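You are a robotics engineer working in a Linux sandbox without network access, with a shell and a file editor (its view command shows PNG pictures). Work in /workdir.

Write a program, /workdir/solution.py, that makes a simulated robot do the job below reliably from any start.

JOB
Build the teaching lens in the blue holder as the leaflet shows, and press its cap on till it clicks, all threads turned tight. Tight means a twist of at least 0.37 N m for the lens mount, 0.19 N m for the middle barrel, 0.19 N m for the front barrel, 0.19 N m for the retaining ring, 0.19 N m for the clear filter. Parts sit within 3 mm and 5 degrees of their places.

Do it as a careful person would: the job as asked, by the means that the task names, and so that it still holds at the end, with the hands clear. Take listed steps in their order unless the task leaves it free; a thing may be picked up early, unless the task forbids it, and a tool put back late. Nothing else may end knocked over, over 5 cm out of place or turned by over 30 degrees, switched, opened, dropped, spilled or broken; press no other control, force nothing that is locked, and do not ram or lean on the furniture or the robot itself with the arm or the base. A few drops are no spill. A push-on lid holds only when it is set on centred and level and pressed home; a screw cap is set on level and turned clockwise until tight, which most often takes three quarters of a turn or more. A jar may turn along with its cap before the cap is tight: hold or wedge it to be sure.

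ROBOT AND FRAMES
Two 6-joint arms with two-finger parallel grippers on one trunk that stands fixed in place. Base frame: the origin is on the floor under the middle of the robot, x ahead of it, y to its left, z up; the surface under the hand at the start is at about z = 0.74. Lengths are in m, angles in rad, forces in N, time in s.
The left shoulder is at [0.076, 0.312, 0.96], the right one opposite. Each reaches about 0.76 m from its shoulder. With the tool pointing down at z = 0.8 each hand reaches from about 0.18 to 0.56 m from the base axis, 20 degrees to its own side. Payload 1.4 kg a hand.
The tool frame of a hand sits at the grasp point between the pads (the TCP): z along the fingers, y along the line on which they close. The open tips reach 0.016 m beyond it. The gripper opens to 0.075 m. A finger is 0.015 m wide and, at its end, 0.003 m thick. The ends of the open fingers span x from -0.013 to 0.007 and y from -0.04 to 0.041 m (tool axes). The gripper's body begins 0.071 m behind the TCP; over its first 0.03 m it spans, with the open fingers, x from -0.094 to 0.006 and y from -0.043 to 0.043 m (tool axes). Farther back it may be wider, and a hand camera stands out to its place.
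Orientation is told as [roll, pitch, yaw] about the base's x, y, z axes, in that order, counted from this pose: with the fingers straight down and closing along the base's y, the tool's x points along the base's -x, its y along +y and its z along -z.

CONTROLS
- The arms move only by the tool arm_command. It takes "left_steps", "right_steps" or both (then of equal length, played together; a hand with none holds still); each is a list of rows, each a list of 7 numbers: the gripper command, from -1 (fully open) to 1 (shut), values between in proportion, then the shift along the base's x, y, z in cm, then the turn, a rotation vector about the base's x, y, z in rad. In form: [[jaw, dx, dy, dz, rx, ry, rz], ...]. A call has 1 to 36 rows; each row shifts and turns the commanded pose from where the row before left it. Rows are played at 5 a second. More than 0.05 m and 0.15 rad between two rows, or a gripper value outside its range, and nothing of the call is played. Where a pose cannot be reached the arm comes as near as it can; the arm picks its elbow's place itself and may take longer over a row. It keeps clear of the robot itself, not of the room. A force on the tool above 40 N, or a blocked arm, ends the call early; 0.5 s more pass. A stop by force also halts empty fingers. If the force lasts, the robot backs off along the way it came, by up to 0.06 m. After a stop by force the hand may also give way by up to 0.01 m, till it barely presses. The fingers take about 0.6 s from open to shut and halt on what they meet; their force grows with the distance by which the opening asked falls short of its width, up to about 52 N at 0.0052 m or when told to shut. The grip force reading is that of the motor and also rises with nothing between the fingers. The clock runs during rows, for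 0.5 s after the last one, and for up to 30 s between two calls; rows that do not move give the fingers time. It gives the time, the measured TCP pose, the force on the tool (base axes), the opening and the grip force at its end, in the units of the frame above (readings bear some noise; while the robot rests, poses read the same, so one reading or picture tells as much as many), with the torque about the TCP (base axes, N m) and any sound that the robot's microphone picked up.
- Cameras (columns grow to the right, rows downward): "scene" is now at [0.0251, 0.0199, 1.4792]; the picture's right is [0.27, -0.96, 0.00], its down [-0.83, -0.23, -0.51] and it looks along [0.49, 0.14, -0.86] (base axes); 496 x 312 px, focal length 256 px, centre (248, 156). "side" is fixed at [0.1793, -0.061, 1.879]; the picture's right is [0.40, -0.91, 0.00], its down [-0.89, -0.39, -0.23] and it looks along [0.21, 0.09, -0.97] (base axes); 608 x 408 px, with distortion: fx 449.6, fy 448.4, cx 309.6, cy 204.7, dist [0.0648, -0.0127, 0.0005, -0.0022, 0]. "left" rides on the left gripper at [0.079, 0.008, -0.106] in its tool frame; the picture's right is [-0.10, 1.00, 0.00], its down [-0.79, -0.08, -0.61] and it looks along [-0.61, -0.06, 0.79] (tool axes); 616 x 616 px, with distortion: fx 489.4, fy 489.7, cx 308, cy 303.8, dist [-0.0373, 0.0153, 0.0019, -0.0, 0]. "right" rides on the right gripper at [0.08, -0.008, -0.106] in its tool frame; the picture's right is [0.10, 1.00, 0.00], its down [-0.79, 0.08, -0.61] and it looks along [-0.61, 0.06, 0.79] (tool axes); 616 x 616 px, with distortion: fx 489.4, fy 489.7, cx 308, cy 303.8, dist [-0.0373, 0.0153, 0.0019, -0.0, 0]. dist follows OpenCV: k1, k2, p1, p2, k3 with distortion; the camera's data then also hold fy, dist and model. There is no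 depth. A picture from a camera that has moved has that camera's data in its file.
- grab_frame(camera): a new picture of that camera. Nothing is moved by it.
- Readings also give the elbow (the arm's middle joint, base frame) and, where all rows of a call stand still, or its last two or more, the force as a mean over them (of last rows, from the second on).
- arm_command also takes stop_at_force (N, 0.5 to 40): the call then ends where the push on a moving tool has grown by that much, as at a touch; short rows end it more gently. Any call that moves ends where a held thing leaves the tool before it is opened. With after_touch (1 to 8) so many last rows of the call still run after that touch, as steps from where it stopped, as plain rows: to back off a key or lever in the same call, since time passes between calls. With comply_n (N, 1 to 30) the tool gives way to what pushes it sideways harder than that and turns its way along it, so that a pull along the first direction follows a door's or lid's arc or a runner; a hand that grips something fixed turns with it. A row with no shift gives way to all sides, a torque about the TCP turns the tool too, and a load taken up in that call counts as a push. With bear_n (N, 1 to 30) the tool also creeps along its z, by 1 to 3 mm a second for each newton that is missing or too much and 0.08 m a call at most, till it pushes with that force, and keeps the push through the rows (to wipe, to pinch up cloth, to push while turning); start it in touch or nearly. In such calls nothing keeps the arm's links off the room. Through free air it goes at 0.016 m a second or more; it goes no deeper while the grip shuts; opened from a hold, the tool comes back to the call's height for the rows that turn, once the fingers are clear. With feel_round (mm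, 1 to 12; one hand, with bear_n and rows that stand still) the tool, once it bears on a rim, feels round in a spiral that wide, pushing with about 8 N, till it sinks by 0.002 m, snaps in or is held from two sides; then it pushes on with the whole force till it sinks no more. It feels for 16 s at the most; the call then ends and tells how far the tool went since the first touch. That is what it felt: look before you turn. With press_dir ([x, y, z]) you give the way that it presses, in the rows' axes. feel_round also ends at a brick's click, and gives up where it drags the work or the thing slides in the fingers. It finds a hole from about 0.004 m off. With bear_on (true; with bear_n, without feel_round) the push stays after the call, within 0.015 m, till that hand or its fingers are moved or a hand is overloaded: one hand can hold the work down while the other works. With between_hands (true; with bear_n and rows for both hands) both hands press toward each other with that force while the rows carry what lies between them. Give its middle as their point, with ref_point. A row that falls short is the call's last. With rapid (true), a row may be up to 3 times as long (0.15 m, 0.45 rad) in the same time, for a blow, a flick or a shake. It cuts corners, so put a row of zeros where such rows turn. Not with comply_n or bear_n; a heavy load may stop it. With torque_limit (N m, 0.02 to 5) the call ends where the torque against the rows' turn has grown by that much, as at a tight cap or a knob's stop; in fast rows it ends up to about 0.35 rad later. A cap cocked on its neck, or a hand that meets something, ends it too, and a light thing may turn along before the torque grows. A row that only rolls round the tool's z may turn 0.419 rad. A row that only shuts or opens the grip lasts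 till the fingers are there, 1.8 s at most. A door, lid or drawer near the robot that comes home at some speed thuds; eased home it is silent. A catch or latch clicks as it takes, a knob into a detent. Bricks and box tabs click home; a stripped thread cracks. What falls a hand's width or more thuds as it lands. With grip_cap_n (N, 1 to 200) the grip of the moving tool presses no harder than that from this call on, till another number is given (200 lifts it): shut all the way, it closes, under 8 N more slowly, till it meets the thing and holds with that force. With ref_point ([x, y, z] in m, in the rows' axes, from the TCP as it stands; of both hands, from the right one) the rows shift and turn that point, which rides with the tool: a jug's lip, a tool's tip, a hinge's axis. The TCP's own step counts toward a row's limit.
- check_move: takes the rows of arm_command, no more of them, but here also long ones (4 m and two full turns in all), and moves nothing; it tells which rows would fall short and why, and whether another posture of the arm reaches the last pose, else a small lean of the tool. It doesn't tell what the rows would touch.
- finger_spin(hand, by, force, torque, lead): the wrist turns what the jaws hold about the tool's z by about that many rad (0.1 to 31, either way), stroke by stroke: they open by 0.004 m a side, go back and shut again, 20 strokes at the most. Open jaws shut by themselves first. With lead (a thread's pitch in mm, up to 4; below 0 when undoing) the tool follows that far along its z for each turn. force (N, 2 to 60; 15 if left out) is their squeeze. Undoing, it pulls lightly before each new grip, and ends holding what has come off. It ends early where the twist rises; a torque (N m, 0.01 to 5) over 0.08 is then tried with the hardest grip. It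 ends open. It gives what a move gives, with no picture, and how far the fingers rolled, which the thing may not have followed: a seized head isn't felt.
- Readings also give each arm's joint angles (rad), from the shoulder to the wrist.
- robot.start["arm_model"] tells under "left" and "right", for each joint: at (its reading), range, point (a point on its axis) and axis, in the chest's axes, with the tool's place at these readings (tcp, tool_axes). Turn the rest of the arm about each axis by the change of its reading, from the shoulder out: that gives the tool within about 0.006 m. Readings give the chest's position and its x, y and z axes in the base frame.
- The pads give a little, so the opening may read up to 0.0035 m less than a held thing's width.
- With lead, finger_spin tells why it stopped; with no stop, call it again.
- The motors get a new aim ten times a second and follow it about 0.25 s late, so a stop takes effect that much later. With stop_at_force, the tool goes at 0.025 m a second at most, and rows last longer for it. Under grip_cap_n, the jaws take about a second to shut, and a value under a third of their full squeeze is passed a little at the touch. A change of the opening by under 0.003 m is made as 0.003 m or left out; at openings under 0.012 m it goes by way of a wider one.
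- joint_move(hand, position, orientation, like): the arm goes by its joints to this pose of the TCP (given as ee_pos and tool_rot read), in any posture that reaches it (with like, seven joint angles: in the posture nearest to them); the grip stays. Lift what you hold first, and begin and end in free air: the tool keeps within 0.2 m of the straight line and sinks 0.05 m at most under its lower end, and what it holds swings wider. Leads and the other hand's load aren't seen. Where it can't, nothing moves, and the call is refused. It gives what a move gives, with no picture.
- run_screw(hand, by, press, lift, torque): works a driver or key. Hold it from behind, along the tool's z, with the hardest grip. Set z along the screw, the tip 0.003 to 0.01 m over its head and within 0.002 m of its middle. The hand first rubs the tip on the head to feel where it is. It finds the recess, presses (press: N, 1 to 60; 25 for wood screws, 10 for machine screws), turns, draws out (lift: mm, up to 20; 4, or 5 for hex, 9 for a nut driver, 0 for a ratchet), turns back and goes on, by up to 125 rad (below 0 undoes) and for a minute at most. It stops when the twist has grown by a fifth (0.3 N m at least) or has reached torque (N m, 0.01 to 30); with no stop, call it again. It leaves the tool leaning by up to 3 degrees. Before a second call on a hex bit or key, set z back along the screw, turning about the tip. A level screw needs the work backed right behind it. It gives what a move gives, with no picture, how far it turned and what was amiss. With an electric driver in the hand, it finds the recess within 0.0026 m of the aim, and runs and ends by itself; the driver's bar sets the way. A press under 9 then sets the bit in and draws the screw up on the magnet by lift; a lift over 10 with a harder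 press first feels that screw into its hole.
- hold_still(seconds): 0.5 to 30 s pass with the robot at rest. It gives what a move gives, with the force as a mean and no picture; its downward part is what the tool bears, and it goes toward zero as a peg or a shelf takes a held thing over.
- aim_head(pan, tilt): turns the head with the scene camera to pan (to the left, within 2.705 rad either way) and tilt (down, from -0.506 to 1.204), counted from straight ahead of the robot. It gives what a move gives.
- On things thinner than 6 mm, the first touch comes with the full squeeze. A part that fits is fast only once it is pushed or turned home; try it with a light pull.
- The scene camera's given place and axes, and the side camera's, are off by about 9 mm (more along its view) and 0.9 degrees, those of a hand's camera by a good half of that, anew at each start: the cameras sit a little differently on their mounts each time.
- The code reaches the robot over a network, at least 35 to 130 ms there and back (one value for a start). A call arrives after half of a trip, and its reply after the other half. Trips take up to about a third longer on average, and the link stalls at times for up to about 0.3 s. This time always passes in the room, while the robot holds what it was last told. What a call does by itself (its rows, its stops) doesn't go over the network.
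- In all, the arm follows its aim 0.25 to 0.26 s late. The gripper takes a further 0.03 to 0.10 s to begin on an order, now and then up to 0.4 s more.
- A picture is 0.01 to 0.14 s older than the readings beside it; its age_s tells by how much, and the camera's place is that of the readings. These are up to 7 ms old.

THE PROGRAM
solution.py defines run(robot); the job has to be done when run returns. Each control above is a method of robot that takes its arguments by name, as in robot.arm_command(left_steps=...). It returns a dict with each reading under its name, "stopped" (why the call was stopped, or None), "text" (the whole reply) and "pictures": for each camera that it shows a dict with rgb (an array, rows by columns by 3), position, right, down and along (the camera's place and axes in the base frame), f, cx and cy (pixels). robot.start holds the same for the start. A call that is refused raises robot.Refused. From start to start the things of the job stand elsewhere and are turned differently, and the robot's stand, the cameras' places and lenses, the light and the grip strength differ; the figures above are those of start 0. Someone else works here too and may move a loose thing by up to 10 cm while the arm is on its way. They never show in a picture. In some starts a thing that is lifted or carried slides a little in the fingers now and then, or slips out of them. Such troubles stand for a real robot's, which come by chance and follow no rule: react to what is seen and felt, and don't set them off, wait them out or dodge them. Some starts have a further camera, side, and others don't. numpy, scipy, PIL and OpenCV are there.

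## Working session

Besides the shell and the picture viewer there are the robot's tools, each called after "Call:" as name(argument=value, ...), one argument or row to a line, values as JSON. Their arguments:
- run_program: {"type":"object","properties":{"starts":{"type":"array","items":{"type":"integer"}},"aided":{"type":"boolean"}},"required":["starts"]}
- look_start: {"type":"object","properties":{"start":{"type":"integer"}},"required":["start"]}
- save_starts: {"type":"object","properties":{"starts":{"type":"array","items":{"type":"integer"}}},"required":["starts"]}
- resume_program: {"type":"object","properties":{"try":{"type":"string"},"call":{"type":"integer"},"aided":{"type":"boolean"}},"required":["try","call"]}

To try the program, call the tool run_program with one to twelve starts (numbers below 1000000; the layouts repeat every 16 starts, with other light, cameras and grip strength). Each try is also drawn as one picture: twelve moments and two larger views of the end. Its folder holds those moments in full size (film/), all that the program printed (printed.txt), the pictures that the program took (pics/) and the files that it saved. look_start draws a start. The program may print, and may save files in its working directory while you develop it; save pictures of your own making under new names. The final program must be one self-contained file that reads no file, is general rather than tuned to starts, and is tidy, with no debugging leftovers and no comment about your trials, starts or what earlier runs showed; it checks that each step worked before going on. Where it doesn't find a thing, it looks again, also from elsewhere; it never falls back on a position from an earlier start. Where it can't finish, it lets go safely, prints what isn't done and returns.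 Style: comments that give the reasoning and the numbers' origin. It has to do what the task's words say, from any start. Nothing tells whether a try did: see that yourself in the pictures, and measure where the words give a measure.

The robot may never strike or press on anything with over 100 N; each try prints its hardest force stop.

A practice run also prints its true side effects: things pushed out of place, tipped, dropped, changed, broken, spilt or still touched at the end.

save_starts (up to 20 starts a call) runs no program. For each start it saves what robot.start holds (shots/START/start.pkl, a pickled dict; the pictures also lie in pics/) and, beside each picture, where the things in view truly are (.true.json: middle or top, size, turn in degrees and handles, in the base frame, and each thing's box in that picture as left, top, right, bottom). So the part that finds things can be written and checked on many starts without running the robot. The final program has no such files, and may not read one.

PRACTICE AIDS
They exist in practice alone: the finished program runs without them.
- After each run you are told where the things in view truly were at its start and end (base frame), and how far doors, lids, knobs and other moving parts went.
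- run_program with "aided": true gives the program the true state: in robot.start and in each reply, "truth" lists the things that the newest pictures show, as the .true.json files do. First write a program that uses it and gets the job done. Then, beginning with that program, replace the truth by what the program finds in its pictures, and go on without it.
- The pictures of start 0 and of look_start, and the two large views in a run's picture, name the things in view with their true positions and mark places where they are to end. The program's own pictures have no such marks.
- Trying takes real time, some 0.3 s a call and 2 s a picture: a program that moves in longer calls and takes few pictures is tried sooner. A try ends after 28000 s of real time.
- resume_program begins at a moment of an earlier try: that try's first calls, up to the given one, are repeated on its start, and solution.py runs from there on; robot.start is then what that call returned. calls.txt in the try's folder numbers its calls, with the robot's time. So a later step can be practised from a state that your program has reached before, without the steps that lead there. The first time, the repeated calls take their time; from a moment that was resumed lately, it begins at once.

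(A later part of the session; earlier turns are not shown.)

Call:
run_program(
  starts=[112,113,114,116,117,119,121,122,123,124,125,126],
  aided=true,
)

```text
start 112: the program ran to its end; ended at 1314 s after 921 calls; force stops 0; side effects: none; picture: runs/032_start112/film.png
truly, at the start (base frame, m): small lens cell middle [0.593, 0.159, 0.752], turned -177.0 degrees; aperture ring middle [0.406, 0.411, 0.749], turned 56.0 degrees; iris unit middle [0.396, 0.232, 0.749], turned 161.0 degrees; flat lens cell middle [0.372, -0.147, 0.747], turned 145.0 degrees; focus ring middle [0.472, 0.61, 0.752], turned 13.0 degrees; large lens cell middle [0.34, 0.553, 0.75], turned -80.0 degrees; lens mount middle [0.544, 0.27, 0.757], turned -127.0 degrees; middle barrel middle [0.403, 0.022, 0.76], turned -147.0 degrees; front barrel middle [0.548, -0.007, 0.762], turned -44.0 degrees; retaining ring middle [0.651, -0.258, 0.751], turned 144.0 degrees; clear filter middle [0.439, 0.149, 0.745], turned -97.0 degrees; front cap middle [0.604, 0.097, 0.746], turned -175.0 degrees
truly, at the end (base frame, m): small lens cell middle [0.52, 0.14, 0.79], turned 179.0 degrees; aperture ring middle [0.52, 0.14, 0.777], turned 19.0 degrees; iris unit middle [0.52, 0.14, 0.825], turned 154.0 degrees; flat lens cell middle [0.52, 0.14, 0.839], turned -179.0 degrees; focus ring middle [0.52, 0.14, 0.807], turned -42.0 degrees; large lens cell middle [0.52, 0.14, 0.862], turned -139.0 degrees; lens mount middle [0.52, 0.14, 0.775], turned -170.0 degrees; middle barrel middle [0.52, 0.14, 0.806], turned -93.0 degrees; front barrel middle [0.52, 0.14, 0.842], turned 4.0 degrees; retaining ring middle [0.52, 0.14, 0.869], turned -123.0 degrees; clear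 filter middle [0.52, 0.14, 0.883], turned -61.0 degrees; front cap middle [0.52, 0.14, 0.892], turned -156.0 degrees

start 113: the program ran to its end; ended at 1441 s after 925 calls; force stops 0; side effects: none; picture: runs/032_start113/film.png
truly, at the start (base frame, m): small lens cell middle [0.472, 0.136, 0.752], turned 0.0 degrees; aperture ring middle [0.577, 0.374, 0.749], turned -129.0 degrees; iris unit middle [0.523, 0.64, 0.749], turned -114.0 degrees; flat lens cell middle [0.53, 0.002, 0.747], turned -21.0 degrees; focus ring middle [0.435, 0.229, 0.752], turned -163.0 degrees; large lens cell middle [0.348, 0.413, 0.75], turned 167.0 degrees; lens mount middle [0.374, 0.333, 0.757], turned -164.0 degrees; middle barrel middle [0.511, -0.191, 0.76], turned -56.0 degrees; front barrel middle [0.595, 0.112, 0.762], turned -64.0 degrees; retaining ring middle [0.605, 0.022, 0.751], turned 77.0 degrees; clear filter middle [0.603, 0.22, 0.745], turned 174.0 degrees; front cap middle [0.439, -0.032, 0.746], turned 69.0 degrees
truly, at the end (base frame, m): small lens cell middle [0.52, 0.24, 0.79], turned 14.0 degrees; aperture ring middle [0.52, 0.24, 0.777], turned -145.0 degrees; iris unit middle [0.52, 0.24, 0.825], turned -156.0 degrees; flat lens cell middle [0.52, 0.24, 0.839], turned 4.0 degrees; focus ring middle [0.52, 0.24, 0.807], turned -159.0 degrees; large lens cell middle [0.52, 0.24, 0.862], turned 139.0 degrees; lens mount middle [0.52, 0.24, 0.775], turned 156.0 degrees; middle barrel middle [0.52, 0.24, 0.806], turned 49.0 degrees; front barrel middle [0.52, 0.24, 0.842], turned -18.0 degrees; retaining ring middle [0.52, 0.24, 0.869], turned 130.0 degrees; clear filter middle [0.52, 0.24, 0.883], turned -156.0 degrees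; front cap middle [0.52, 0.24, 0.892], turned 102.0 degrees

start 114: the program ran to its end; ended at 1353 s after 923 calls; force stops 0; side effects: none; picture: runs/032_start114/film.png
truly, at the start (base frame, m): small lens cell middle [0.68, -0.006, 0.752], turned 23.0 degrees; aperture ring middle [0.634, 0.604, 0.749], turned -168.0 degrees; iris unit middle [0.454, 0.519, 0.749], turned -20.0 degrees; flat lens cell middle [0.54, 0.01, 0.747], turned -168.0 degrees; focus ring middle [0.591, 0.123, 0.752], turned 14.0 degrees; large lens cell middle [0.483, 0.685, 0.75], turned 161.0 degrees; lens mount middle [0.441, 0.116, 0.757], turned 90.0 degrees; middle barrel middle [0.37, -0.093, 0.76], turned 75.0 degrees; front barrel middle [0.498, 0.391, 0.762], turned 56.0 degrees; retaining ring middle [0.389, -0.232, 0.751], turned 149.0 degrees; clear filter middle [0.304, 0.229, 0.745], turned -165.0 degrees; front cap middle [0.419, 0.279, 0.746], turned 90.0 degrees
truly, at the end (base frame, m): small lens cell middle [0.52, 0.24, 0.79], turned 41.0 degrees; aperture ring middle [0.52, 0.24, 0.777], turned 160.0 degrees; iris unit middle [0.52, 0.24, 0.825], turned -58.0 degrees; flat lens cell middle [0.521, 0.24, 0.839], turned -144.0 degrees; focus ring middle [0.52, 0.24, 0.807], turned 26.0 degrees; large lens cell middle [0.52, 0.24, 0.862], turned 110.0 degrees; lens mount middle [0.52, 0.24, 0.775], turned 82.0 degrees; middle barrel middle [0.52, 0.24, 0.806], turned 150.0 degrees; front barrel middle [0.52, 0.24, 0.842], turned 71.0 degrees; retaining ring middle [0.52, 0.24, 0.869], turned -74.0 degrees; clear filter middle [0.52, 0.24, 0.883], turned -78.0 degrees; front cap middle [0.52, 0.24, 0.892], turned 89.0 degrees

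start 116: the program ran to its end; ended at 1426 s after 985 calls; force stops 0; side effects: none; picture: runs/032_start116/film.png
truly, at the start (base frame, m): small lens cell middle [0.6, -0.216, 0.752], turned -152.0 degrees; aperture ring middle [0.545, 0.364, 0.749], turned 34.0 degrees; iris unit middle [0.667, 0.447, 0.749], turned -27.0 degrees; flat lens cell middle [0.514, -0.222, 0.747], turned 45.0 degrees; focus ring middle [0.486, 0.264, 0.752], turned 133.0 degrees; large lens cell middle [0.364, 0.361, 0.75], turned 24.0 degrees; lens mount middle [0.429, 0.45, 0.757], turned -155.0 degrees; middle barrel middle [0.487, -0.126, 0.76], turned -79.0 degrees; front barrel middle [0.293, 0.033, 0.762], turned -95.0 degrees; retaining ring middle [0.412, 0.141, 0.751], turned 71.0 degrees; clear filter middle [0.552, 0.056, 0.745], turned -154.0 degrees; front cap middle [0.59, 0.244, 0.746], turned 1.0 degrees
truly, at the end (base frame, m): small lens cell middle [0.52, 0.14, 0.79], turned -91.0 degrees; aperture ring middle [0.52, 0.14, 0.777], turned 7.0 degrees; iris unit middle [0.52, 0.14, 0.825], turned -60.0 degrees; flat lens cell middle [0.521, 0.14, 0.839], turned 104.0 degrees; focus ring middle [0.519, 0.14, 0.807], turned 118.0 degrees; large lens cell middle [0.52, 0.14, 0.862], turned -5.0 degrees; lens mount middle [0.52, 0.14, 0.775], turned 137.0 degrees; middle barrel middle [0.52, 0.14, 0.806], turned -19.0 degrees; front barrel middle [0.52, 0.14, 0.842], turned -22.0 degrees; retaining ring middle [0.52, 0.14, 0.869], turned 102.0 degrees; clear filter middle [0.52, 0.14, 0.883], turned -112.0 degrees; front cap middle [0.52, 0.14, 0.892], turned -12.0 degrees

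start 117: the program ran to its end; ended at 1474 s after 985 calls; force stops 0; side effects: none; picture: runs/032_start117/film.png
truly, at the start (base frame, m): small lens cell middle [0.411, -0.242, 0.752], turned 82.0 degrees; aperture ring middle [0.318, 0.563, 0.749], turned 153.0 degrees; iris unit middle [0.48, 0.224, 0.749], turned -145.0 degrees; flat lens cell middle [0.51, -0.128, 0.747], turned 110.0 degrees; focus ring middle [0.374, 0.122, 0.752], turned -144.0 degrees; large lens cell middle [0.466, 0.042, 0.75], turned 154.0 degrees; lens mount middle [0.583, 0.242, 0.757], turned -8.0 degrees; middle barrel middle [0.437, -0.044, 0.76], turned 110.0 degrees; front barrel middle [0.607, 0.149, 0.762], turned 25.0 degrees; retaining ring middle [0.593, -0.083, 0.751], turned 118.0 degrees; clear filter middle [0.662, 0.252, 0.745], turned -86.0 degrees; front cap middle [0.618, 0.04, 0.746], turned 162.0 degrees
truly, at the end (base frame, m): aperture ring middle [0.52, 0.14, 0.777], turned 78.0 degrees; iris unit middle [0.52, 0.14, 0.825], turned -154.0 degrees; flat lens cell middle [0.521, 0.14, 0.839], turned 152.0 degrees; focus ring middle [0.52, 0.14, 0.807], turned -133.0 degrees; large lens cell middle [0.52, 0.14, 0.862], turned 168.0 degrees; lens mount middle [0.52, 0.14, 0.775], turned -163.0 degrees; middle barrel middle [0.52, 0.14, 0.806], turned 168.0 degrees; front barrel middle [0.52, 0.14, 0.842], turned 56.0 degrees; retaining ring middle [0.52, 0.14, 0.869], turned -170.0 degrees; clear filter middle [0.52, 0.14, 0.883], turned -67.0 degrees; front cap middle [0.52, 0.14, 0.892], turned 150.0 degrees

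start 119: the program ran to its end; ended at 1422 s after 991 calls; force stops 0; side effects: none; picture: runs/032_start119/film.png
truly, at the start (base frame, m): small lens cell middle [0.422, 0.11, 0.752], turned 53.0 degrees; aperture ring middle [0.645, 0.462, 0.749], turned 21.0 degrees; iris unit middle [0.414, 0.37, 0.749], turned 63.0 degrees; flat lens cell middle [0.318, 0.117, 0.747], turned 136.0 degrees; focus ring middle [0.513, 0.479, 0.752], turned 47.0 degrees; large lens cell middle [0.464, 0.292, 0.75], turned -178.0 degrees; lens mount middle [0.431, 0.218, 0.757], turned -29.0 degrees; middle barrel middle [0.457, -0.112, 0.76], turned -85.0 degrees; front barrel middle [0.559, -0.073, 0.762], turned -73.0 degrees; retaining ring middle [0.616, -0.184, 0.751], turned 63.0 degrees; clear filter middle [0.595, 0.106, 0.745], turned -143.0 degrees; front cap middle [0.59, 0.368, 0.746], turned 33.0 degrees
truly, at the end (base frame, m): small lens cell middle [0.52, 0.14, 0.79], turned 63.0 degrees; aperture ring middle [0.52, 0.14, 0.777], turned -13.0 degrees; iris unit middle [0.52, 0.14, 0.825], turned 32.0 degrees; flat lens cell middle [0.521, 0.14, 0.839], turned 161.0 degrees; focus ring middle [0.52, 0.14, 0.807], turned 6.0 degrees; large lens cell middle [0.52, 0.14, 0.862], turned 165.0 degrees; lens mount middle [0.52, 0.14, 0.775], turned -62.0 degrees; middle barrel middle [0.52, 0.14, 0.806], turned -23.0 degrees; front barrel middle [0.52, 0.14, 0.842], turned 5.0 degrees; retaining ring middle [0.52, 0.14, 0.869], turned 149.0 degrees; clear filter middle [0.52, 0.14, 0.883], turned -107.0 degrees; front cap middle [0.52, 0.14, 0.892], turned 7.0 degrees

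start 121: the program ran to its end; ended at 1680 s after 1143 calls; force stops 0; side effects: none; picture: runs/032_start121/film.png
truly, at the start (base frame, m): small lens cell middle [0.523, 0.267, 0.752], turned -169.0 degrees; aperture ring middle [0.371, 0.281, 0.749], turned -152.0 degrees; iris unit middle [0.41, 0.57, 0.749], turned 45.0 degrees; flat lens cell middle [0.49, -0.336, 0.747], turned 4.0 degrees; focus ring middle [0.4, 0.098, 0.752], turned -161.0 degrees; large lens cell middle [0.36, 0.391, 0.75], turned 98.0 degrees; lens mount middle [0.474, 0.413, 0.757], turned 68.0 degrees; middle barrel middle [0.398, -0.251, 0.76], turned -126.0 degrees; front barrel middle [0.571, -0.148, 0.762], turned 89.0 degrees; retaining ring middle [0.754, -0.134, 0.751], turned -25.0 degrees; clear filter middle [0.631, 0.478, 0.745], turned 125.0 degrees; front cap middle [0.565, 0.039, 0.746], turned 22.0 degrees
truly, at the end (base frame, m): small lens cell middle [0.52, 0.14, 0.79], turned 170.0 degrees; aperture ring middle [0.52, 0.14, 0.777], turned -168.0 degrees; iris unit middle [0.52, 0.14, 0.825], turned -9.0 degrees; flat lens cell middle [0.52, 0.14, 0.839], turned 101.0 degrees; focus ring middle [0.52, 0.141, 0.807], turned -150.0 degrees; large lens cell middle [0.52, 0.14, 0.862], turned 8.0 degrees; lens mount middle [0.52, 0.14, 0.775], turned 7.0 degrees; middle barrel middle [0.52, 0.14, 0.806], turned -105.0 degrees; front barrel middle [0.52, 0.14, 0.842], turned 173.0 degrees; retaining ring middle [0.52, 0.14, 0.869], turned 55.0 degrees; clear filter middle [0.52, 0.14, 0.883], turned 123.0 degrees; front cap middle [0.52, 0.14, 0.892], turned 29.0 degrees
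Trouble: stopped in row 4 (left hand): the held thing left the tool; the commanded pose is now the measured one
Trouble: stopped in row 4 (right hand): the held thing left the tool; the commanded pose is now the measured one
Trouble: stopped in row 6 (left hand): the held thing left the tool; the commanded pose is now the measured one

start 122: the program ran to its end; ended at 1589 s after 1084 calls; force stops 0; side effects: none; picture: runs/032_start122/film.png
truly, at the start (base frame, m): small lens cell middle [0.685, -0.221, 0.752], turned 111.0 degrees; aperture ring middle [0.404, 0.575, 0.749], turned -70.0 degrees; iris unit middle [0.498, 0.401, 0.749], turned 107.0 degrees; flat lens cell middle [0.286, -0.182, 0.747], turned 126.0 degrees; focus ring middle [0.57, 0.273, 0.752], turned -25.0 degrees; large lens cell middle [0.402, 0.129, 0.75], turned 142.0 degrees; lens mount middle [0.603, 0.576, 0.757], turned -146.0 degrees; middle barrel middle [0.598, -0.083, 0.76], turned 86.0 degrees; front barrel middle [0.426, 0.004, 0.762], turned -179.0 degrees; retaining ring middle [0.56, -0.215, 0.751], turned 128.0 degrees; clear filter middle [0.638, 0.441, 0.745], turned 163.0 degrees; front cap middle [0.538, 0.031, 0.746], turned -166.0 degrees
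truly, at the end (base frame, m): small lens cell middle [0.52, 0.14, 0.79], turned 172.0 degrees; aperture ring middle [0.52, 0.14, 0.777], turned -128.0 degrees; iris unit middle [0.52, 0.14, 0.825], turned 80.0 degrees; flat lens cell middle [0.521, 0.14, 0.839], turned 172.0 degrees; focus ring middle [0.52, 0.14, 0.807], turned -41.0 degrees; large lens cell middle [0.52, 0.14, 0.862], turned 150.0 degrees; lens mount middle [0.52, 0.14, 0.775], turned 143.0 degrees; middle barrel middle [0.52, 0.14, 0.806], turned 164.0 degrees; front barrel middle [0.52, 0.14, 0.842], turned -125.0 degrees; retaining ring middle [0.52, 0.14, 0.869], turned -153.0 degrees; clear filter middle [0.52, 0.14, 0.883], turned 165.0 degrees; front cap middle [0.52, 0.14, 0.892], turned -148.0 degrees
Trouble: stopped in row 4 (left hand): the held thing left the tool; the commanded pose is now the measured one
Trouble: the iris unit is held too low
Trouble: stopped in row 8 (right hand): the held thing left the tool; the commanded pose is now the measured one

start 123: the program ran to its end; ended at 1612 s after 1074 calls; force stops 0; side effects: none; picture: runs/032_start123/film.png
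truly, at the start (base frame, m): small lens cell middle [0.553, 0.077, 0.752], turned -104.0 degrees; aperture ring middle [0.443, 0.099, 0.749], turned 62.0 degrees; iris unit middle [0.559, 0.333, 0.749], turned -134.0 degrees; flat lens cell middle [0.538, -0.206, 0.747], turned -64.0 degrees; focus ring middle [0.333, 0.621, 0.752], turned -81.0 degrees; large lens cell middle [0.593, 0.235, 0.75], turned -162.0 degrees; lens mount middle [0.342, 0.088, 0.757], turned 134.0 degrees; middle barrel middle [0.389, -0.069, 0.76], turned 34.0 degrees; front barrel middle [0.631, 0.046, 0.762], turned 90.0 degrees; retaining ring middle [0.567, -0.079, 0.751], turned -114.0 degrees; clear filter middle [0.421, 0.188, 0.745], turned -85.0 degrees; front cap middle [0.671, -0.156, 0.746], turned 35.0 degrees
truly, at the end (base frame, m): small lens cell middle [0.52, 0.14, 0.79], turned -83.0 degrees; aperture ring middle [0.52, 0.14, 0.777], turned 54.0 degrees; iris unit middle [0.52, 0.14, 0.825], turned -164.0 degrees; flat lens cell middle [0.52, 0.14, 0.839], turned -8.0 degrees; focus ring middle [0.519, 0.14, 0.807], turned -150.0 degrees; large lens cell middle [0.52, 0.14, 0.862], turned -175.0 degrees; lens mount middle [0.52, 0.14, 0.775], turned 125.0 degrees; middle barrel middle [0.52, 0.14, 0.806], turned 98.0 degrees; front barrel middle [0.52, 0.14, 0.842], turned 113.0 degrees; retaining ring middle [0.52, 0.14, 0.869], turned -43.0 degrees; clear filter middle [0.52, 0.14, 0.883], turned -53.0 degrees; front cap middle [0.52, 0.14, 0.892], turned 82.0 degrees

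start 124: the program ran to its end; ended at 1438 s after 1014 calls; force stops 0; side effects: none; picture: runs/032_start124/film.png
truly, at the start (base frame, m): small lens cell middle [0.385, -0.005, 0.752], turned -115.0 degrees; aperture ring middle [0.328, 0.164, 0.749], turned -89.0 degrees; iris unit middle [0.553, 0.363, 0.749], turned -103.0 degrees; flat lens cell middle [0.363, -0.289, 0.747], turned -10.0 degrees; focus ring middle [0.437, 0.177, 0.752], turned -20.0 degrees; large lens cell middle [0.645, 0.137, 0.75], turned -72.0 degrees; lens mount middle [0.297, 0.547, 0.757], turned 111.0 degrees; middle barrel middle [0.638, 0.035, 0.76], turned 134.0 degrees; front barrel middle [0.555, -0.122, 0.762], turned 57.0 degrees; retaining ring middle [0.504, -0.027, 0.751], turned -84.0 degrees; clear filter middle [0.64, 0.253, 0.745], turned 171.0 degrees; front cap middle [0.537, 0.21, 0.746], turned 171.0 degrees
truly, at the end (base frame, m): small lens cell middle [0.52, 0.09, 0.79], turned -97.0 degrees; aperture ring middle [0.52, 0.09, 0.777], turned -78.0 degrees; iris unit middle [0.52, 0.09, 0.825], turned -135.0 degrees; flat lens cell middle [0.52, 0.09, 0.839], turned 79.0 degrees; focus ring middle [0.52, 0.09, 0.807], turned -26.0 degrees; large lens cell middle [0.52, 0.09, 0.862], turned -85.0 degrees; lens mount middle [0.52, 0.09, 0.775], turned 5.0 degrees; middle barrel middle [0.52, 0.09, 0.806], turned -165.0 degrees; front barrel middle [0.52, 0.09, 0.842], turned 133.0 degrees; retaining ring middle [0.52, 0.09, 0.869], turned -31.0 degrees; clear filter middle [0.52, 0.09, 0.883], turned -175.0 degrees; front cap middle [0.52, 0.09, 0.892], turned 158.0 degrees

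start 125: the program ran to its end; ended at 1581 s after 1065 calls; force stops 0; side effects: none; picture: runs/032_start125/film.png
truly, at the start (base frame, m): small lens cell middle [0.473, 0.035, 0.752], turned -136.0 degrees; aperture ring middle [0.44, 0.179, 0.749], turned -70.0 degrees; iris unit middle [0.303, 0.279, 0.749], turned 143.0 degrees; flat lens cell middle [0.472, -0.27, 0.747], turned 57.0 degrees; focus ring middle [0.617, 0.248, 0.752], turned 66.0 degrees; large lens cell middle [0.569, 0.339, 0.75], turned 128.0 degrees; lens mount middle [0.461, 0.331, 0.757], turned 19.0 degrees; middle barrel middle [0.446, -0.147, 0.76], turned -59.0 degrees; front barrel middle [0.503, -0.051, 0.762], turned 65.0 degrees; retaining ring middle [0.541, -0.174, 0.751], turned -12.0 degrees; clear filter middle [0.648, 0.501, 0.745], turned -98.0 degrees; front cap middle [0.269, 0.127, 0.746], turned -141.0 degrees
truly, at the end (base frame, m): small lens cell middle [0.52, 0.24, 0.79], turned -112.0 degrees; aperture ring middle [0.521, 0.24, 0.777], turned -65.0 degrees; iris unit middle [0.52, 0.24, 0.825], turned -177.0 degrees; flat lens cell middle [0.52, 0.24, 0.839], turned 131.0 degrees; focus ring middle [0.52, 0.24, 0.807], turned 65.0 degrees; large lens cell middle [0.52, 0.24, 0.862], turned 116.0 degrees; lens mount middle [0.52, 0.24, 0.775], turned -20.0 degrees; middle barrel middle [0.52, 0.24, 0.806], turned 16.0 degrees; front barrel middle [0.52, 0.24, 0.842], turned 135.0 degrees; retaining ring middle [0.52, 0.24, 0.869], turned 83.0 degrees; clear filter middle [0.52, 0.24, 0.883], turned -91.0 degrees; front cap middle [0.52, 0.24, 0.892], turned -85.0 degrees
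Trouble: the fingers did not shut on the focus ring as they should
Trouble: stopped in row 4 (left hand): the held thing left the tool; the commanded pose is now the measured one
Trouble: stopped in row 4 (left hand): the held thing left the tool; the commanded pose is now the measured one
Trouble: stopped in row 4 (left hand): the held thing left the tool; the commanded pose is now the measured one

start 126: the program ran to its end; ended at 1812 s after 1149 calls; force stops 0; side effects: none; picture: runs/032_start126/film.png
truly, at the start (base frame, m): small lens cell middle [0.425, 0.2, 0.752], turned 112.0 degrees; aperture ring middle [0.416, 0.34, 0.749], turned -3.0 degrees; iris unit middle [0.364, 0.527, 0.749], turned 15.0 degrees; flat lens cell middle [0.479, -0.199, 0.747], turned 12.0 degrees; focus ring middle [0.578, 0.035, 0.752], turned 171.0 degrees; large lens cell middle [0.519, 0.261, 0.75], turned 164.0 degrees; lens mount middle [0.349, 0.241, 0.757], turned 1.0 degrees; middle barrel middle [0.356, -0.194, 0.76], turned -3.0 degrees; front barrel middle [0.424, -0.085, 0.762], turned -38.0 degrees; retaining ring middle [0.568, -0.128, 0.751], turned -76.0 degrees; clear filter middle [0.396, 0.114, 0.745], turned -73.0 degrees; front cap middle [0.593, 0.158, 0.746], turned -164.0 degrees
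truly, at the end (base frame, m): small lens cell middle [0.52, 0.14, 0.79], turned 108.0 degrees; aperture ring middle [0.52, 0.14, 0.777], turned -31.0 degrees; iris unit middle [0.52, 0.14, 0.825], turned -37.0 degrees; flat lens cell middle [0.52, 0.14, 0.839], turned 75.0 degrees; focus ring middle [0.52, 0.14, 0.807], turned 170.0 degrees; large lens cell middle [0.52, 0.14, 0.862], turned 149.0 degrees; lens mount middle [0.52, 0.14, 0.775], turned -33.0 degrees; middle barrel middle [0.52, 0.14, 0.806], turned 71.0 degrees; front barrel middle [0.52, 0.14, 0.842], turned 24.0 degrees; retaining ring middle [0.52, 0.14, 0.869], turned -1.0 degrees; clear filter middle [0.52, 0.14, 0.883], turned -29.0 degrees; front cap middle [0.52, 0.14, 0.892], turned -174.0 degrees
```

```bash
cd /workdir; for s in 117 121 122 125; do W=170 ./show.py 032_start$s; done; grep "TRUTH small" runs/032_start117/say.txt | tail -1; cd dev; python3 - <<'E'
import pickle
log=pickle.load(open('/workdir/runs/032_start117/log.pkl','rb'))
l=[(e['n'],t['centre']) for e in log for t in e['r'].get('truth') or [] if t['name']=='small lens cell']
print(l[-1],log[-1]['n'])
E
```

```text
032_start117  |37:MISS clear filter (0.42 1.00,[4.1,-1.6,1.9]) |37:MISS middle barrel (0.42 1.00,[-6.1,-0.0,0.6]) |55:MISS flat  (0.52 1.00,[6.4,-2.4,-0.3]) |65:MISS clear filter (0.66 0.61,[-5.4,0.8,4.7]) |68:MISS clear filter (0.49 0.64,[-6.5,-2.6,3.1]) |71:MISS clear filter (0.70 0.75,[-6.2,-1.0,0.3]) == 89 surveyed
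search flat  [ 0.5045 -0.1207 0.74 ] 0.6096704140889686
search clear filter [0.6482 0.2653 0.74 ] 0.424438369330452 |101:MISS clear filter (0.46 1.00,[-3.4,4.0,-0.2]) |101:NEW clear filter 0.75 [0.652 0.261 0.74 ] was 0.42 [clear filter] |143:MISS lens mount (0.11 1.00,[-0.9,-0.7,-0.8]) |143:NEW lens mount 0.81 [0.62 0.201 0.74 ] 
search lens mount [0.6201 0.2006 0.74 ] 0.8147229297045906 |201:len 18.0 |271:sma 37.8 |313:ape 28.2 |419:mid 45.5 |459:iri 76.2 |526:fla 91.9 |577:foc 55.7(0.69 0.1 1.5) |677:fro 80.0 |713:lar 112.1 |857:ret 118.1 |944:cle 137.6
#979 l 3 p [0.504 0.149 0.9006] yaw -0.33 F [0.51,-0.39,13.86] Tz -0.03 op 0.0551 54.8 {heard: snap} |984:fro 145.2
DONE
TIME wall 2417 cpu 124 {arm_command: 1855,aim_head: 2,grab_frame: 226,hold_still: 140}
032_start121  |37:MISS front barrel (0.34 1.00,[-2.7,1.8,4.4]) |43:MISS clear filter (0.39 1.00,[6.0,0.4,-2.0]) == 89 surveyed
search large  [0.3627 0.3838 0.74 ] 0.8221082537871277
search retaining ring [ 0.7475 -0.1506 0.74 ] 0.6257977930467361
search clear filter [0.6342 0.4649 0.74 ] 0.501437975529197 |153:len 18.0 |189:sma 37.7 |239:ape 28.0 |381:mid 45.6
#392 l 4 p [0.4135 0.5583 0.8206] yaw 0.63 F [-0.2,-0.7,-0.5] Tz -0.01 op 0.0336 0.1 stopped in row 4 (left hand): the held thing left the tool 
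TROUBLE stopped in row 4 (left hand): the held thing left the tool [(iris unit,array([0.4158,0.5607,0.7931]))] |396:load iris unit (0.17,4,[-10.1,-1.0,-7.5],[-3.2,-14.3,1.4])
search iris unit [0.4158 0.5607 0.74 ] False |402:NEW iris unit 0.94 [0.4 0.544 0.741]  |442:iri 76.2 |511:fla 91.5 |564:foc 55.5(0.64 0.4 1.7)
#576 r 4 p [ 0.559 -0.1627 0.8299] yaw 0.28 F [0.7,0.3,-0.5] Tz -0.02 op 0.056 0.2 stopped in row 4 (right hand): the held thing left the tool 
TROUBLE stopped in row 4 (right hand): the held thing left the tool [(front barrel,array([ 0.5615,-0.1617,0.7948]))] |581:load front barrel (0.18,4,[-6.4,-6.0,-17.7],[0.8,-5.0,-0.3])
search front barrel [ 0.5615 -0.1615 0.74 ] False |585:NEW front barrel 0.69 [ 0.553 -0.165 0.74 ]  |726:fro 80.0
#740 l 17 p [0.3857 0.2977 0.8595] yaw 0.02 F [-1.1,0.5,-0.9] Tz -0.04 op 0.0392 0.1 stopped in row 6 (left hand): the held thing left the tool 
TROUBLE stopped in row 6 (left hand): the held thing left the tool [(large ,array([0.3889,0.2973,0.8293]))] |743:load large  (0.18,4,[-10.5,1.4,-13.2],[0.3,-16.3,-0.1])
search large  [0.3889 0.2973 0.74 ] False |749:NEW large  0.84 [0.368 0.34 0.741]  |806:lar 114.6(0.52 0.1 1.1) |809:lar 113.7(0.81 0.7 7.2) |812:lar 115.5(0.60 0.5 2.4) |820:load large  (0.55,1,[0.5,0.3,4.2],[-1.0,-1.9,0.4]) |825:load large  (0.54,1,[0.6,-0.4,-4.8],[1.4,-0.3,-0.6]) |858:lar 112.2 |1011:ret 118.0 |1096:cle 137.5 |1115:load front cap (0.61,1,[-3.6,0.1,1.6],[-1.7,-3.5,0.7]) |1120:load front cap (0.76,1,[2.3,0.1,-2.1],[0.1,-1.2,0.0])
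#1137 l 3 p [0.5131 0.1304 0.9052] yaw -0.36 F [-2.07,0.35,12.12] Tz 0.05 op 0.0552 50.3 {heard: snap} |1142:fro 145.2
DONE
TIME wall 2616 cpu 121 {arm_command: 2021,aim_head: 2,grab_frame: 247,hold_still: 164}
032_start122  |38:MISS clear filter (0.39 1.00,[-3.9,-1.5,-3.3]) |38:MISS middle barrel (0.39 0.91,[-5.8,-2.4,-1.9]) |60:MISS flat  (0.31 1.00,[4.6,2.0,3.2]) == 90 surveyed
search aperture ring [0.4016 0.5774 0.74 ] 0.8368910218938815
search flat  [0.7329 0.068 0.74 ] 0.42045403843163404 |179:MISS flat  (0.48 1.00,[6.0,6.2,-0.8]) |179:len 17.9 |235:MISS flat  (0.48 0.88,[4.1,5.2,-1.1]) |239:MISS flat  (0.50 0.98,[4.0,5.6,-0.2]) |255:MISS flat  (0.47 1.00,[5.4,5.4,2.5]) |255:sma 38.2 |276:MISS flat  (0.40 0.78,[3.2,-5.8,-1.0]) |304:MISS flat  (0.46 1.00,[4.3,5.3,-0.2]) |304:ape 28.0 |339:NEW flat  0.71 [ 0.285 -0.18 0.74 ] was 0.50
#349 l 4 p [ 0.3354 -0.0526 0.8276] yaw -0.91 F [-0.2,-0.7,-0.4] Tz 0.0 op 0.0471 0.0 stopped in row 4 (left hand): the held thing left the tool 
TROUBLE stopped in row 4 (left hand): the held thing left the tool [(middle barrel,array([ 0.3395,-0.0569,0.7957]))] |352:load middle barrel (0.14,4,[-11.9,-0.1,-3.6],[-0.5,5.2,0.2])
search flat  [ 0.2856 -0.1802 0.74 ] 0.7052029639966224 |359:NEW middle barrel 0.66 [ 0.332 -0.058 0.742] 
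search middle barrel [ 0.3321 -0.0563 0.74 ] 0.6559384303227332 |480:mid 45.6 |516:iri 77.4(0.75 0.1 15.2) |519:iri 77.5(0.74 1.4 15.2) |522:iri 77.4(0.54 2.2 13.0) |530:load iris unit (0.84,4,[0.6,1.4,-3.9],[-0.2,-14.8,-0.0])
TROUBLE the iris unit is held too low [(iris unit,array([0.5144,0.1442,0.8378]))] |590:iri 76.2 |628:fla 91.3 |683:foc 55.7 |791:fro 80.0 |826:lar 112.2
#843 r 14 p [ 0.4355 -0.1094 0.8504] yaw 0.62 F [2.7,0.8,-0.2] Tz 0.01 op 0.0558 0.0 stopped in row 8 (right hand): the held thing left the tool 
TROUBLE stopped in row 8 (right hand): the held thing left the tool [(retaining ring,array([ 0.4389,-0.1071,0.8303]))] |848:load retaining ring (0.17,4,[-19.4,-0.2,-0.4],[1.7,2.2,-0.6])
search retaining ring [ 0.439 -0.1076 0.74 ] False |852:NEW retaining ring 0.76 [ 0.446 -0.128 0.741]  |961:ret 118.1 |1043:cle 137.6
#1078 l 3 p [0.5126 0.1435 0.9033] yaw -0.34 F [0.99,-0.09,12.97] Tz -0.01 op 0.0552 54.6 {heard: snap} |1083:fro 145.3
DONE
TIME wall 2584 cpu 152 {arm_command: 1957,aim_head: 1,grab_frame: 253,hold_still: 164}
032_start125  |37:MISS front barrel (0.40 1.00,[-3.7,0.6,1.5]) == 77 surveyed
search iris unit [0.3152 0.2753 0.74 ] 0.9430120447034452
search retaining ring [ 0.5485 -0.1803 0.74 ] 0.7075879060876237
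search front cap [0.2802 0.1246 0.74 ] 0.6615271619838279
#100 l 1 p [0.6267 0.2409 0.7647] yaw -0.10 F [1.29,-0.05,0.21] Tz 0.02 op 0.0484 4.3 stopped in row 1 (left hand): the held thing left the tool 
TROUBLE the fingers did not shut on the focus ring as they should [(focus ring,array([0.6299,0.2398,0.74 ]))] |169:len 18.0 |213:sma 37.9
#226 l 4 p [0.446 0.1741 0.8135] yaw -0.31 F [2.4,0.2,-1.6] Tz -0.03 op 0.0536 0.1 stopped in row 4 (left hand): the held thing left the tool 
TROUBLE stopped in row 4 (left hand): the held thing left the tool [(aperture ring,array([0.451 ,0.1729,0.795 ]))] |229:load aperture ring (0.29,4,[-9.2,1.9,-7.7],[1.5,4.0,-0.7])
search aperture ring [0.451 0.1729 0.74 ] False |235:NEW aperture ring 0.87 [0.451 0.176 0.74 ]  |284:ape 28.7
#295 l 4 p [ 0.4514 -0.1467 0.8223] yaw -0.85 F [0.3,-1.1,-0.7] Tz -0.04 op 0.0468 0.0 stopped in row 4 (left hand): the held thing left the tool 
TROUBLE stopped in row 4 (left hand): the held thing left the tool [(middle barrel,array([ 0.4539,-0.1504,0.7903]))] |298:load middle barrel (0.22,4,[-18.0,0.1,-2.8],[-0.5,2.2,0.2])
search middle barrel [ 0.4539 -0.1504 0.74 ] False |305:NEW middle barrel 0.72 [ 0.449 -0.148 0.74 ]  |413:mid 45.4 |451:iri 76.1 |523:fla 91.3 |580:foc 55.5
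#599 l 4 p [ 0.5085 -0.0543 0.8317] yaw -0.67 F [0.8,-0.8,0.1] Tz 0.01 op 0.056 0.0 stopped in row 4 (left hand): the held thing left the tool 
TROUBLE stopped in row 4 (left hand): the held thing left the tool [(front barrel,array([ 0.5129,-0.058 ,0.7974]))] |602:load front barrel (0.19,4,[-18.1,0.5,-1.6],[-0.7,3.5,0.3])
search front barrel [ 0.5129 -0.058 0.74 ] False |608:NEW front barrel 0.78 [ 0.499 -0.05 0.74 ]  |718:fro 80.0 |768:lar 111.9 |899:ret 118.1 |1020:cle 137.7
#1059 l 3 p [0.5273 0.2341 0.9032] yaw -0.14 F [-0.82,0.29,12.64] Tz -0.05 op 0.0552 49.6 {heard: snap} |1064:fro 145.2
DONE
TIME wall 2502 cpu 125 {arm_command: 1929,aim_head: 1,grab_frame: 246,hold_still: 150}
  TRUTH small lens cell [0.52, 0.14, 0.79] foot [0.778, 0.802] yaw 168.0 tilt 0
(985, [0.52, 0.14, 0.79]) 985
```

```bash
cd /workdir; W=150 ./show.py 032_start125 96 108 -v | cut -c1-260; W=100 ./show.py 032_start122 494 532 -v | cut -c1-330;  W=100 ./show.py 032_start121 778 812 -v | cut -c1-330
```

```text
032_start125 
#96
#97 l 2 p [0.6273 0.2403 0.7677] yaw -0.11 F [-0.3,0.1,0.1] Tz 0.0 op 0.071 0.0 
#98 l 2 p [0.6249 0.2395 0.7623] yaw -0.10 F [0.9,-0.3,0.5] Tz -0.01 op 0.071 0.1 
#99 l 2 p [0.6262 0.2405 0.7646] yaw -0.10 F [-0.7,0.4,-0.3] Tz 0.0 op 0.071 0.0 
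#100 l 1 p [0.6267 0.2409 0.7647] yaw -0.10 F [1.29,-0.05,0.21] Tz 0.02 op 0.0484 4.3 stopped in row 1 (left hand): the held thing left the tool 
TROUBLE the fingers did not shut on the focus ring as they should [(focus ring,array([0.6299,0.2398,0.74 ]))]
#101 l 6 p [0.6242 0.2413 0.8163] yaw -0.10 F [0.2,0.6,-0.2] Tz 0.03 op 0.055 1.4 
#103 |load focus ring (0.77,1,[0.6,0.8,0.0],[0.6,0.1,-0.2])
#104 l 16 p [0.5152 0.4174 0.8167] yaw 0.26 F [1.35,0.74,-0.25] Tz 0.02 op 0.055 1.1 
#106 |load focus ring (0.74,1,[-0.1,0.0,0.1],[-0.1,-0.1,0.0])
#107 l 5 p [0.5178 0.4185 0.7757] yaw 0.26 F [0.0,0.3,-0.7] Tz -0.03 op 0.055 1.0  |foot [ 0.3 -0.2 11.4]
#108 l 2 p [0.5166 0.4181 0.7716] yaw 0.26 F [-1.1,-0.4,-0.5] Tz -0.02 op 0.055 0.6  |foot [-0.2 -0.4 7.2]
032_start122 
#494 l 16 p [0.5156 0.1452 0.8648] yaw -0.34 F [1.61,-1.09,0.13] Tz 0.05 op 0.0353 8.7 
#496 |load iris unit (0.86,1,[0.3,0.0,-0.4],[0.0,0.1,-0.0]) |seen holder (0.60 0.78,[0.0,0.1,-0.3]) |held [-0.5 1.7 97.7] |TRUTH iris unit [0.521,0.141,0.846] foot [0.837,0.856] yaw 75.0 tilt 1
#497 l 2 p [0.5163 0.1442 0.8599] yaw -0.34 F [0.4,-0.1,-0.2] Tz -0.04 op 0.0353 9.0 
#498 l 2 p [0.5167 0.144 0.86 ] yaw -0.33 F [0.1,0.4,0.2] Tz 0.0 op 0.0353 9.0 
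#499 l 2 p [0.5158 0.144 0.8582] yaw -0.33 F [0.2,-0.2,-0.1] Tz 0.01 op 0.0353 8.9 
#501 |load iris unit (0.85,1,[0.1,0.0,-0.1],[-0.0,0.0,0.0]) |seen holder (0.59 0.77,[-0.7,0.4,-0.4]) |held [-0.1 1.3 90.5] |TRUTH iris unit [0.521,0.141,0.839] foot [0.83,0.848] yaw 75.0 tilt 0 == 501 hover iris unit |foot [-0.1 1.3 90.5]
#502 l 2 p [0.5152 0.1439 0.8539] yaw -0.33 F [0.2,1.3,-0.8] Tz -0.01 op 0.0353 8.8  |foot [-0.5 0.4 86.5]
#503 l 2 p [0.5163 0.1435 0.8522] yaw -0.33 F [-0.1,1.1,1.4] Tz -0.06 op 0.0353 9.0  |foot [ 0.8 -0.5 85.4]
#504 l 2 p [0.5152 0.1431 0.8506] yaw -0.33 F [-2.1,1.0,2.2] Tz 0.03 op 0.0353 8.6  |foot [-1. -0.5 83.3]
#505 l 2 p [0.5143 0.1445 0.8496] yaw -0.33 F [-0.3,-0.4,2.7] Tz -0.02 op 0.0353 8.6  |foot [-1.3 0.5 82.5]
#506 l 2 p [0.5143 0.1445 0.8496] yaw -0.33 F [-0.3,0.1,3.2] Tz -0.01 op 0.0353 8.7  |foot [-1.3 0.5 82.5]
#507 l 2 p [0.5124 0.1444 0.8461] yaw -0.33 F [-1.0,0.5,0.8] Tz 0.02 op 0.0353 8.4  |foot [-3.4 0.8 79.2]
#508 l 2 p [0.5129 0.1449 0.846 ] yaw -0.33 F [-1.6,0.7,2.1] Tz -0.05 op 0.0353 8.3  |foot [-3.1 0.9 79.2]
#509 l 2 p [0.5128 0.1459 0.8457] yaw -0.33 F [-4.6,0.5,1.8] Tz -0.01 op 0.0353 8.0  |foot [-2.8 2. 78.6]
#510 l 2 p [0.5128 0.1452 0.8455] yaw -0.33 F [-2.1,1.1,3.2] Tz 0.0 op 0.0353 7.8  |foot [-3. 1.5 78.2]
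#511 l 2 p [0.5123 0.1444 0.8448] yaw -0.33 F [0.3,-0.4,4.2] Tz 0.02 op 0.0353 8.0  |foot [-2.9 1.4 77.8]
#512 l 2 p [0.5125 0.1448 0.8453] yaw -0.33 F [0.5,0.1,0.9] Tz -0.01 op 0.0353 8.1 
#513 l 1 p [0.5122 0.1456 0.8436] yaw -0.33 F [1.17,-0.37,0.32] Tz 0.01 op 0.048 0.0 
#514 l 3 p [0.512 0.1466 0.8658] yaw -0.33 F [0.1,-0.6,-0.7] Tz 0.01 op 0.048 0.0 
#516 |seen holder (0.57 0.87,[1.5,-0.2,-0.4]) |TRUTH iris unit [0.519,0.14,0.829] foot [0.815,0.843] yaw 78.0 tilt 15 |on lens iris unit 0.75 z 77.4 aside 0.1 lean 15.2 depth -4.5 [ 0. 0. 77.4]
#517 l 6 p [0.5121 0.1425 0.8694] yaw 0.17 F [0.2,-0.2,0.0] Tz -0.01 op 0.048 0.1 
#519 |seen holder (0.57 0.85,[-0.6,-0.1,-0.3]) |TRUTH iris unit [0.519,0.14,0.829] foot [0.815,0.843] yaw 78.0 tilt 15 |on lens iris unit 0.74 z 77.5 aside 1.4 lean 15.2 depth -4.2 [ 0. 0. 77.5]
#520 l 10 p [0.5147 0.1474 0.8705] yaw -0.83 F [0.0,0.5,-0.2] Tz 0.0 op 0.048 0.1 
#522 |seen holder (0.54 0.84,[0.1,-0.6,-0.9]) |TRUTH iris unit [0.519,0.14,0.829] foot [0.815,0.843] yaw 78.0 tilt 15 |on lens iris unit 0.54 z 77.4 aside 2.2 lean 13.0 depth -0.0 [ 1.7 -3.3 77.4]
#523 l 6 p [0.5171 0.1402 0.873 ] yaw -0.34 F [-1.6,1.2,-0.6] Tz 0.0 op 0.048 0.1 
#524 l 4 p [0.5176 0.1403 0.8511] yaw -0.34 F [-0.2,0.4,-0.2] Tz -0.03 op 0.048 0.1 
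#525 l 2 p [0.518 0.14 0.8478] yaw -0.34 F [-0.4,-0.9,0.6] Tz 0.01 op 0.048 0.0 
#526 l 2 p [0.5166 0.1407 0.8439] yaw -0.34 F [0.9,-0.5,0.8] Tz -0.06 op 0.048 0.0 
#527 l 1 p [0.5165 0.1416 0.8427] yaw -0.33 F [0.84,0.26,0.82] Tz -0.02 op 0.035 7.2 
#528 l 3 p [0.5125 0.1445 0.8595] yaw -0.33 F [-0.06,-0.25,-1.35] Tz -0.01 op 0.035 8.2 
#530 |load iris unit (0.84,4,[0.6,1.4,-3.9],[-0.2,-14.8,-0.0]) |seen holder (0.58 0.78,[-0.2,0.6,-0.3]) |held [-4.4 1.7 97.8] |TRUTH iris unit [0.514,0.142,0.846] foot [0.832,0.86] yaw 78.0 tilt 15
TROUBLE the iris unit is held too low [(iris unit,array([0.5144,0.1442,0.8378]))]
#531 l 1 p [0.512 0.144 0.8623] yaw -0.34 F [-4.3,1.3,0.3] Tz -0.02 op 0.035 7.7 
032_start121 
#778 l 2 p [0.5114 0.1303 0.8885] yaw -0.36 F [-1.8,1.2,0.9] Tz -0.01 op 0.0412 6.6  |foot [ -1.4 -0. 120.5]
#779 l 2 p [0.5103 0.1308 0.8865] yaw -0.36 F [-0.8,1.1,0.6] Tz 0.0 op 0.0412 6.9  |foot [ -2.8 0.7 118. ]
#780 l 2 p [0.5104 0.1311 0.8864] yaw -0.36 F [-0.9,1.9,2.3] Tz -0.01 op 0.0412 6.7  |foot [ -2.5 0.6 117.9]
#781 l 2 p [0.5105 0.1307 0.886 ] yaw -0.36 F [-1.4,0.6,2.1] Tz 0.0 op 0.0412 6.6  |foot [ -2.5 1. 117.8]
#782 l 2 p [0.5102 0.1309 0.8857] yaw -0.36 F [-1.2,1.1,1.5] Tz -0.02 op 0.0412 6.9  |foot [ -2.6 1.2 117.6]
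#783 l 2 p [0.5098 0.1313 0.8848] yaw -0.36 F [-0.6,0.0,4.3] Tz 0.01 op 0.0412 6.9  |foot [ -2.5 0.5 117.3]
#784 l 10 p [0.5114 0.1329 0.8855] yaw -0.36 F [-3.5,1.2,2.1] Tz 0.02 op 0.0412 6.9  |foot [ -1.8 2.3 117.3]
#785 l 2 p [0.5108 0.131 0.8862] yaw -0.36 F [-1.4,-0.4,3.1] Tz -0.01 op 0.0412 6.4  |foot [ -2.1 1.2 117.3]
#786 l 2 p [0.5104 0.1311 0.885 ] yaw -0.36 F [-0.9,0.2,3.6] Tz 0.01 op 0.0412 6.8  |foot [ -2.1 1.5 117.1]
#787 l 2 p [0.5102 0.1312 0.8851] yaw -0.36 F [-2.3,0.2,2.7] Tz 0.0 op 0.0412 6.3  |foot [ -2.3 1.4 116.9]
#788 l 2 p [0.5098 0.1303 0.8846] yaw -0.36 F [-1.3,0.7,4.1] Tz -0.01 op 0.0412 6.7  |foot [ -2.5 0.8 116.8]
#789 l 10 p [0.5112 0.1319 0.8849] yaw -0.36 F [-3.6,1.0,2.0] Tz 0.0 op 0.0412 7.0  |foot [ -1.7 1.8 116.5]
#790 l 2 p [0.5108 0.131 0.8844] yaw -0.36 F [-0.7,0.1,2.6] Tz -0.02 op 0.0412 6.9  |foot [ -1.8 0.4 116.8]
#791 l 2 p [0.5105 0.1311 0.8841] yaw -0.36 F [-1.7,0.4,1.3] Tz 0.0 op 0.0412 6.4  |foot [ -1.8 0.6 116.6]
#792 l 2 p [0.5106 0.131 0.8844] yaw -0.36 F [-2.2,1.0,2.2] Tz -0.01 op 0.0412 6.2  |foot [ -2. 0.5 116.5]
#793 l 2 p [0.5102 0.1301 0.8844] yaw -0.36 F [-0.8,0.0,3.9] Tz -0.02 op 0.0412 6.8  |foot [ -2.1 0.3 116.4]
#794 l 10 p [0.5124 0.1319 0.8837] yaw -0.36 F [-2.1,1.0,1.3] Tz 0.02 op 0.0412 7.0  |foot [ -1. 1.9 115.2]
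#795 l 2 p [0.5109 0.1306 0.883 ] yaw -0.36 F [0.5,-0.3,2.2] Tz 0.02 op 0.0412 6.7  |foot [ -1.1 0.7 115.3]
#796 l 2 p [0.5111 0.1313 0.8828] yaw -0.36 F [3.4,-0.5,3.4] Tz 0.05 op 0.0412 6.9  |foot [ -0.8 1.1 115.2]
#797 l 2 p [0.5115 0.1303 0.883 ] yaw -0.36 F [-1.3,-0.1,2.5] Tz -0.01 op 0.0412 6.8  |foot [ -1.4 0.4 114.4]
#798 l 2 p [0.512 0.1309 0.883 ] yaw -0.36 F [2.3,-0.8,3.3] Tz -0.02 op 0.0412 6.9  |foot [ -0.8 0.5 114.9]
#799 l 2 p [0.512 0.131 0.8828] yaw -0.36 F [1.1,-0.2,3.9] Tz 0.04 op 0.0412 6.4  |foot [ -0.8 1.2 114.2]
#800 l 2 p [0.5112 0.1305 0.8822] yaw -0.36 F [-0.5,0.4,3.0] Tz -0.04 op 0.0412 6.9  |foot [ -1.2 0.7 114. ]
#801 l 2 p [0.5115 0.1307 0.882 ] yaw -0.36 F [0.1,0.2,2.7] Tz 0.01 op 0.0412 6.6  |foot [ -1.2 0.9 113.8]
#802 l 2 p [0.5119 0.1327 0.8819] yaw -0.36 F [-3.4,0.4,-1.1] Tz 0.02 op 0.0412 6.7 
#803 l 1 p [0.5121 0.1316 0.8825] yaw -0.36 F [-0.94,0.22,-0.02] Tz -0.05 op 0.0544 0.0 
#804 l 3 p [0.51 0.1324 0.9021] yaw -0.36 F [0.1,-0.5,-0.6] Tz -0.02 op 0.0544 0.0 
#806 |seen holder (0.61 0.62,[1.0,-0.0,-0.3]) |TRUTH large  [0.519,0.14,0.865] foot [0.852,0.879] yaw 8.0 tilt 7 |on lens large  0.52 z 114.6 aside 0.1 lean 1.1 depth -1.1 [ 0. 0. 114.6]
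#807 l 6 p [0.5109 0.1291 0.9089] yaw 0.14 F [0.6,0.3,-0.3] Tz 0.01 op 0.0544 0.0 
#809 |seen holder (0.62 0.54,[-0.0,0.1,-0.5]) |TRUTH large  [0.519,0.14,0.865] foot [0.852,0.879] yaw 8.0 tilt 7 |on lens large  0.81 z 113.7 aside 0.7 lean 7.2 depth -2.4 [ 0. 0. 113.7]
#810 l 10 p [0.5133 0.1337 0.9081] yaw -0.85 F [-1.2,0.5,-1.1] Tz 0.0 op 0.0544 0.0 
#812 |seen holder (0.61 0.55,[-0.1,0.0,-0.7]) |TRUTH large  [0.519,0.14,0.865] foot [0.852,0.879] yaw 8.0 tilt 7 |on lens large  0.60 z 115.5 aside 0.5 lean 2.4 depth 3.2 [ 0. 0. 115.5]
```

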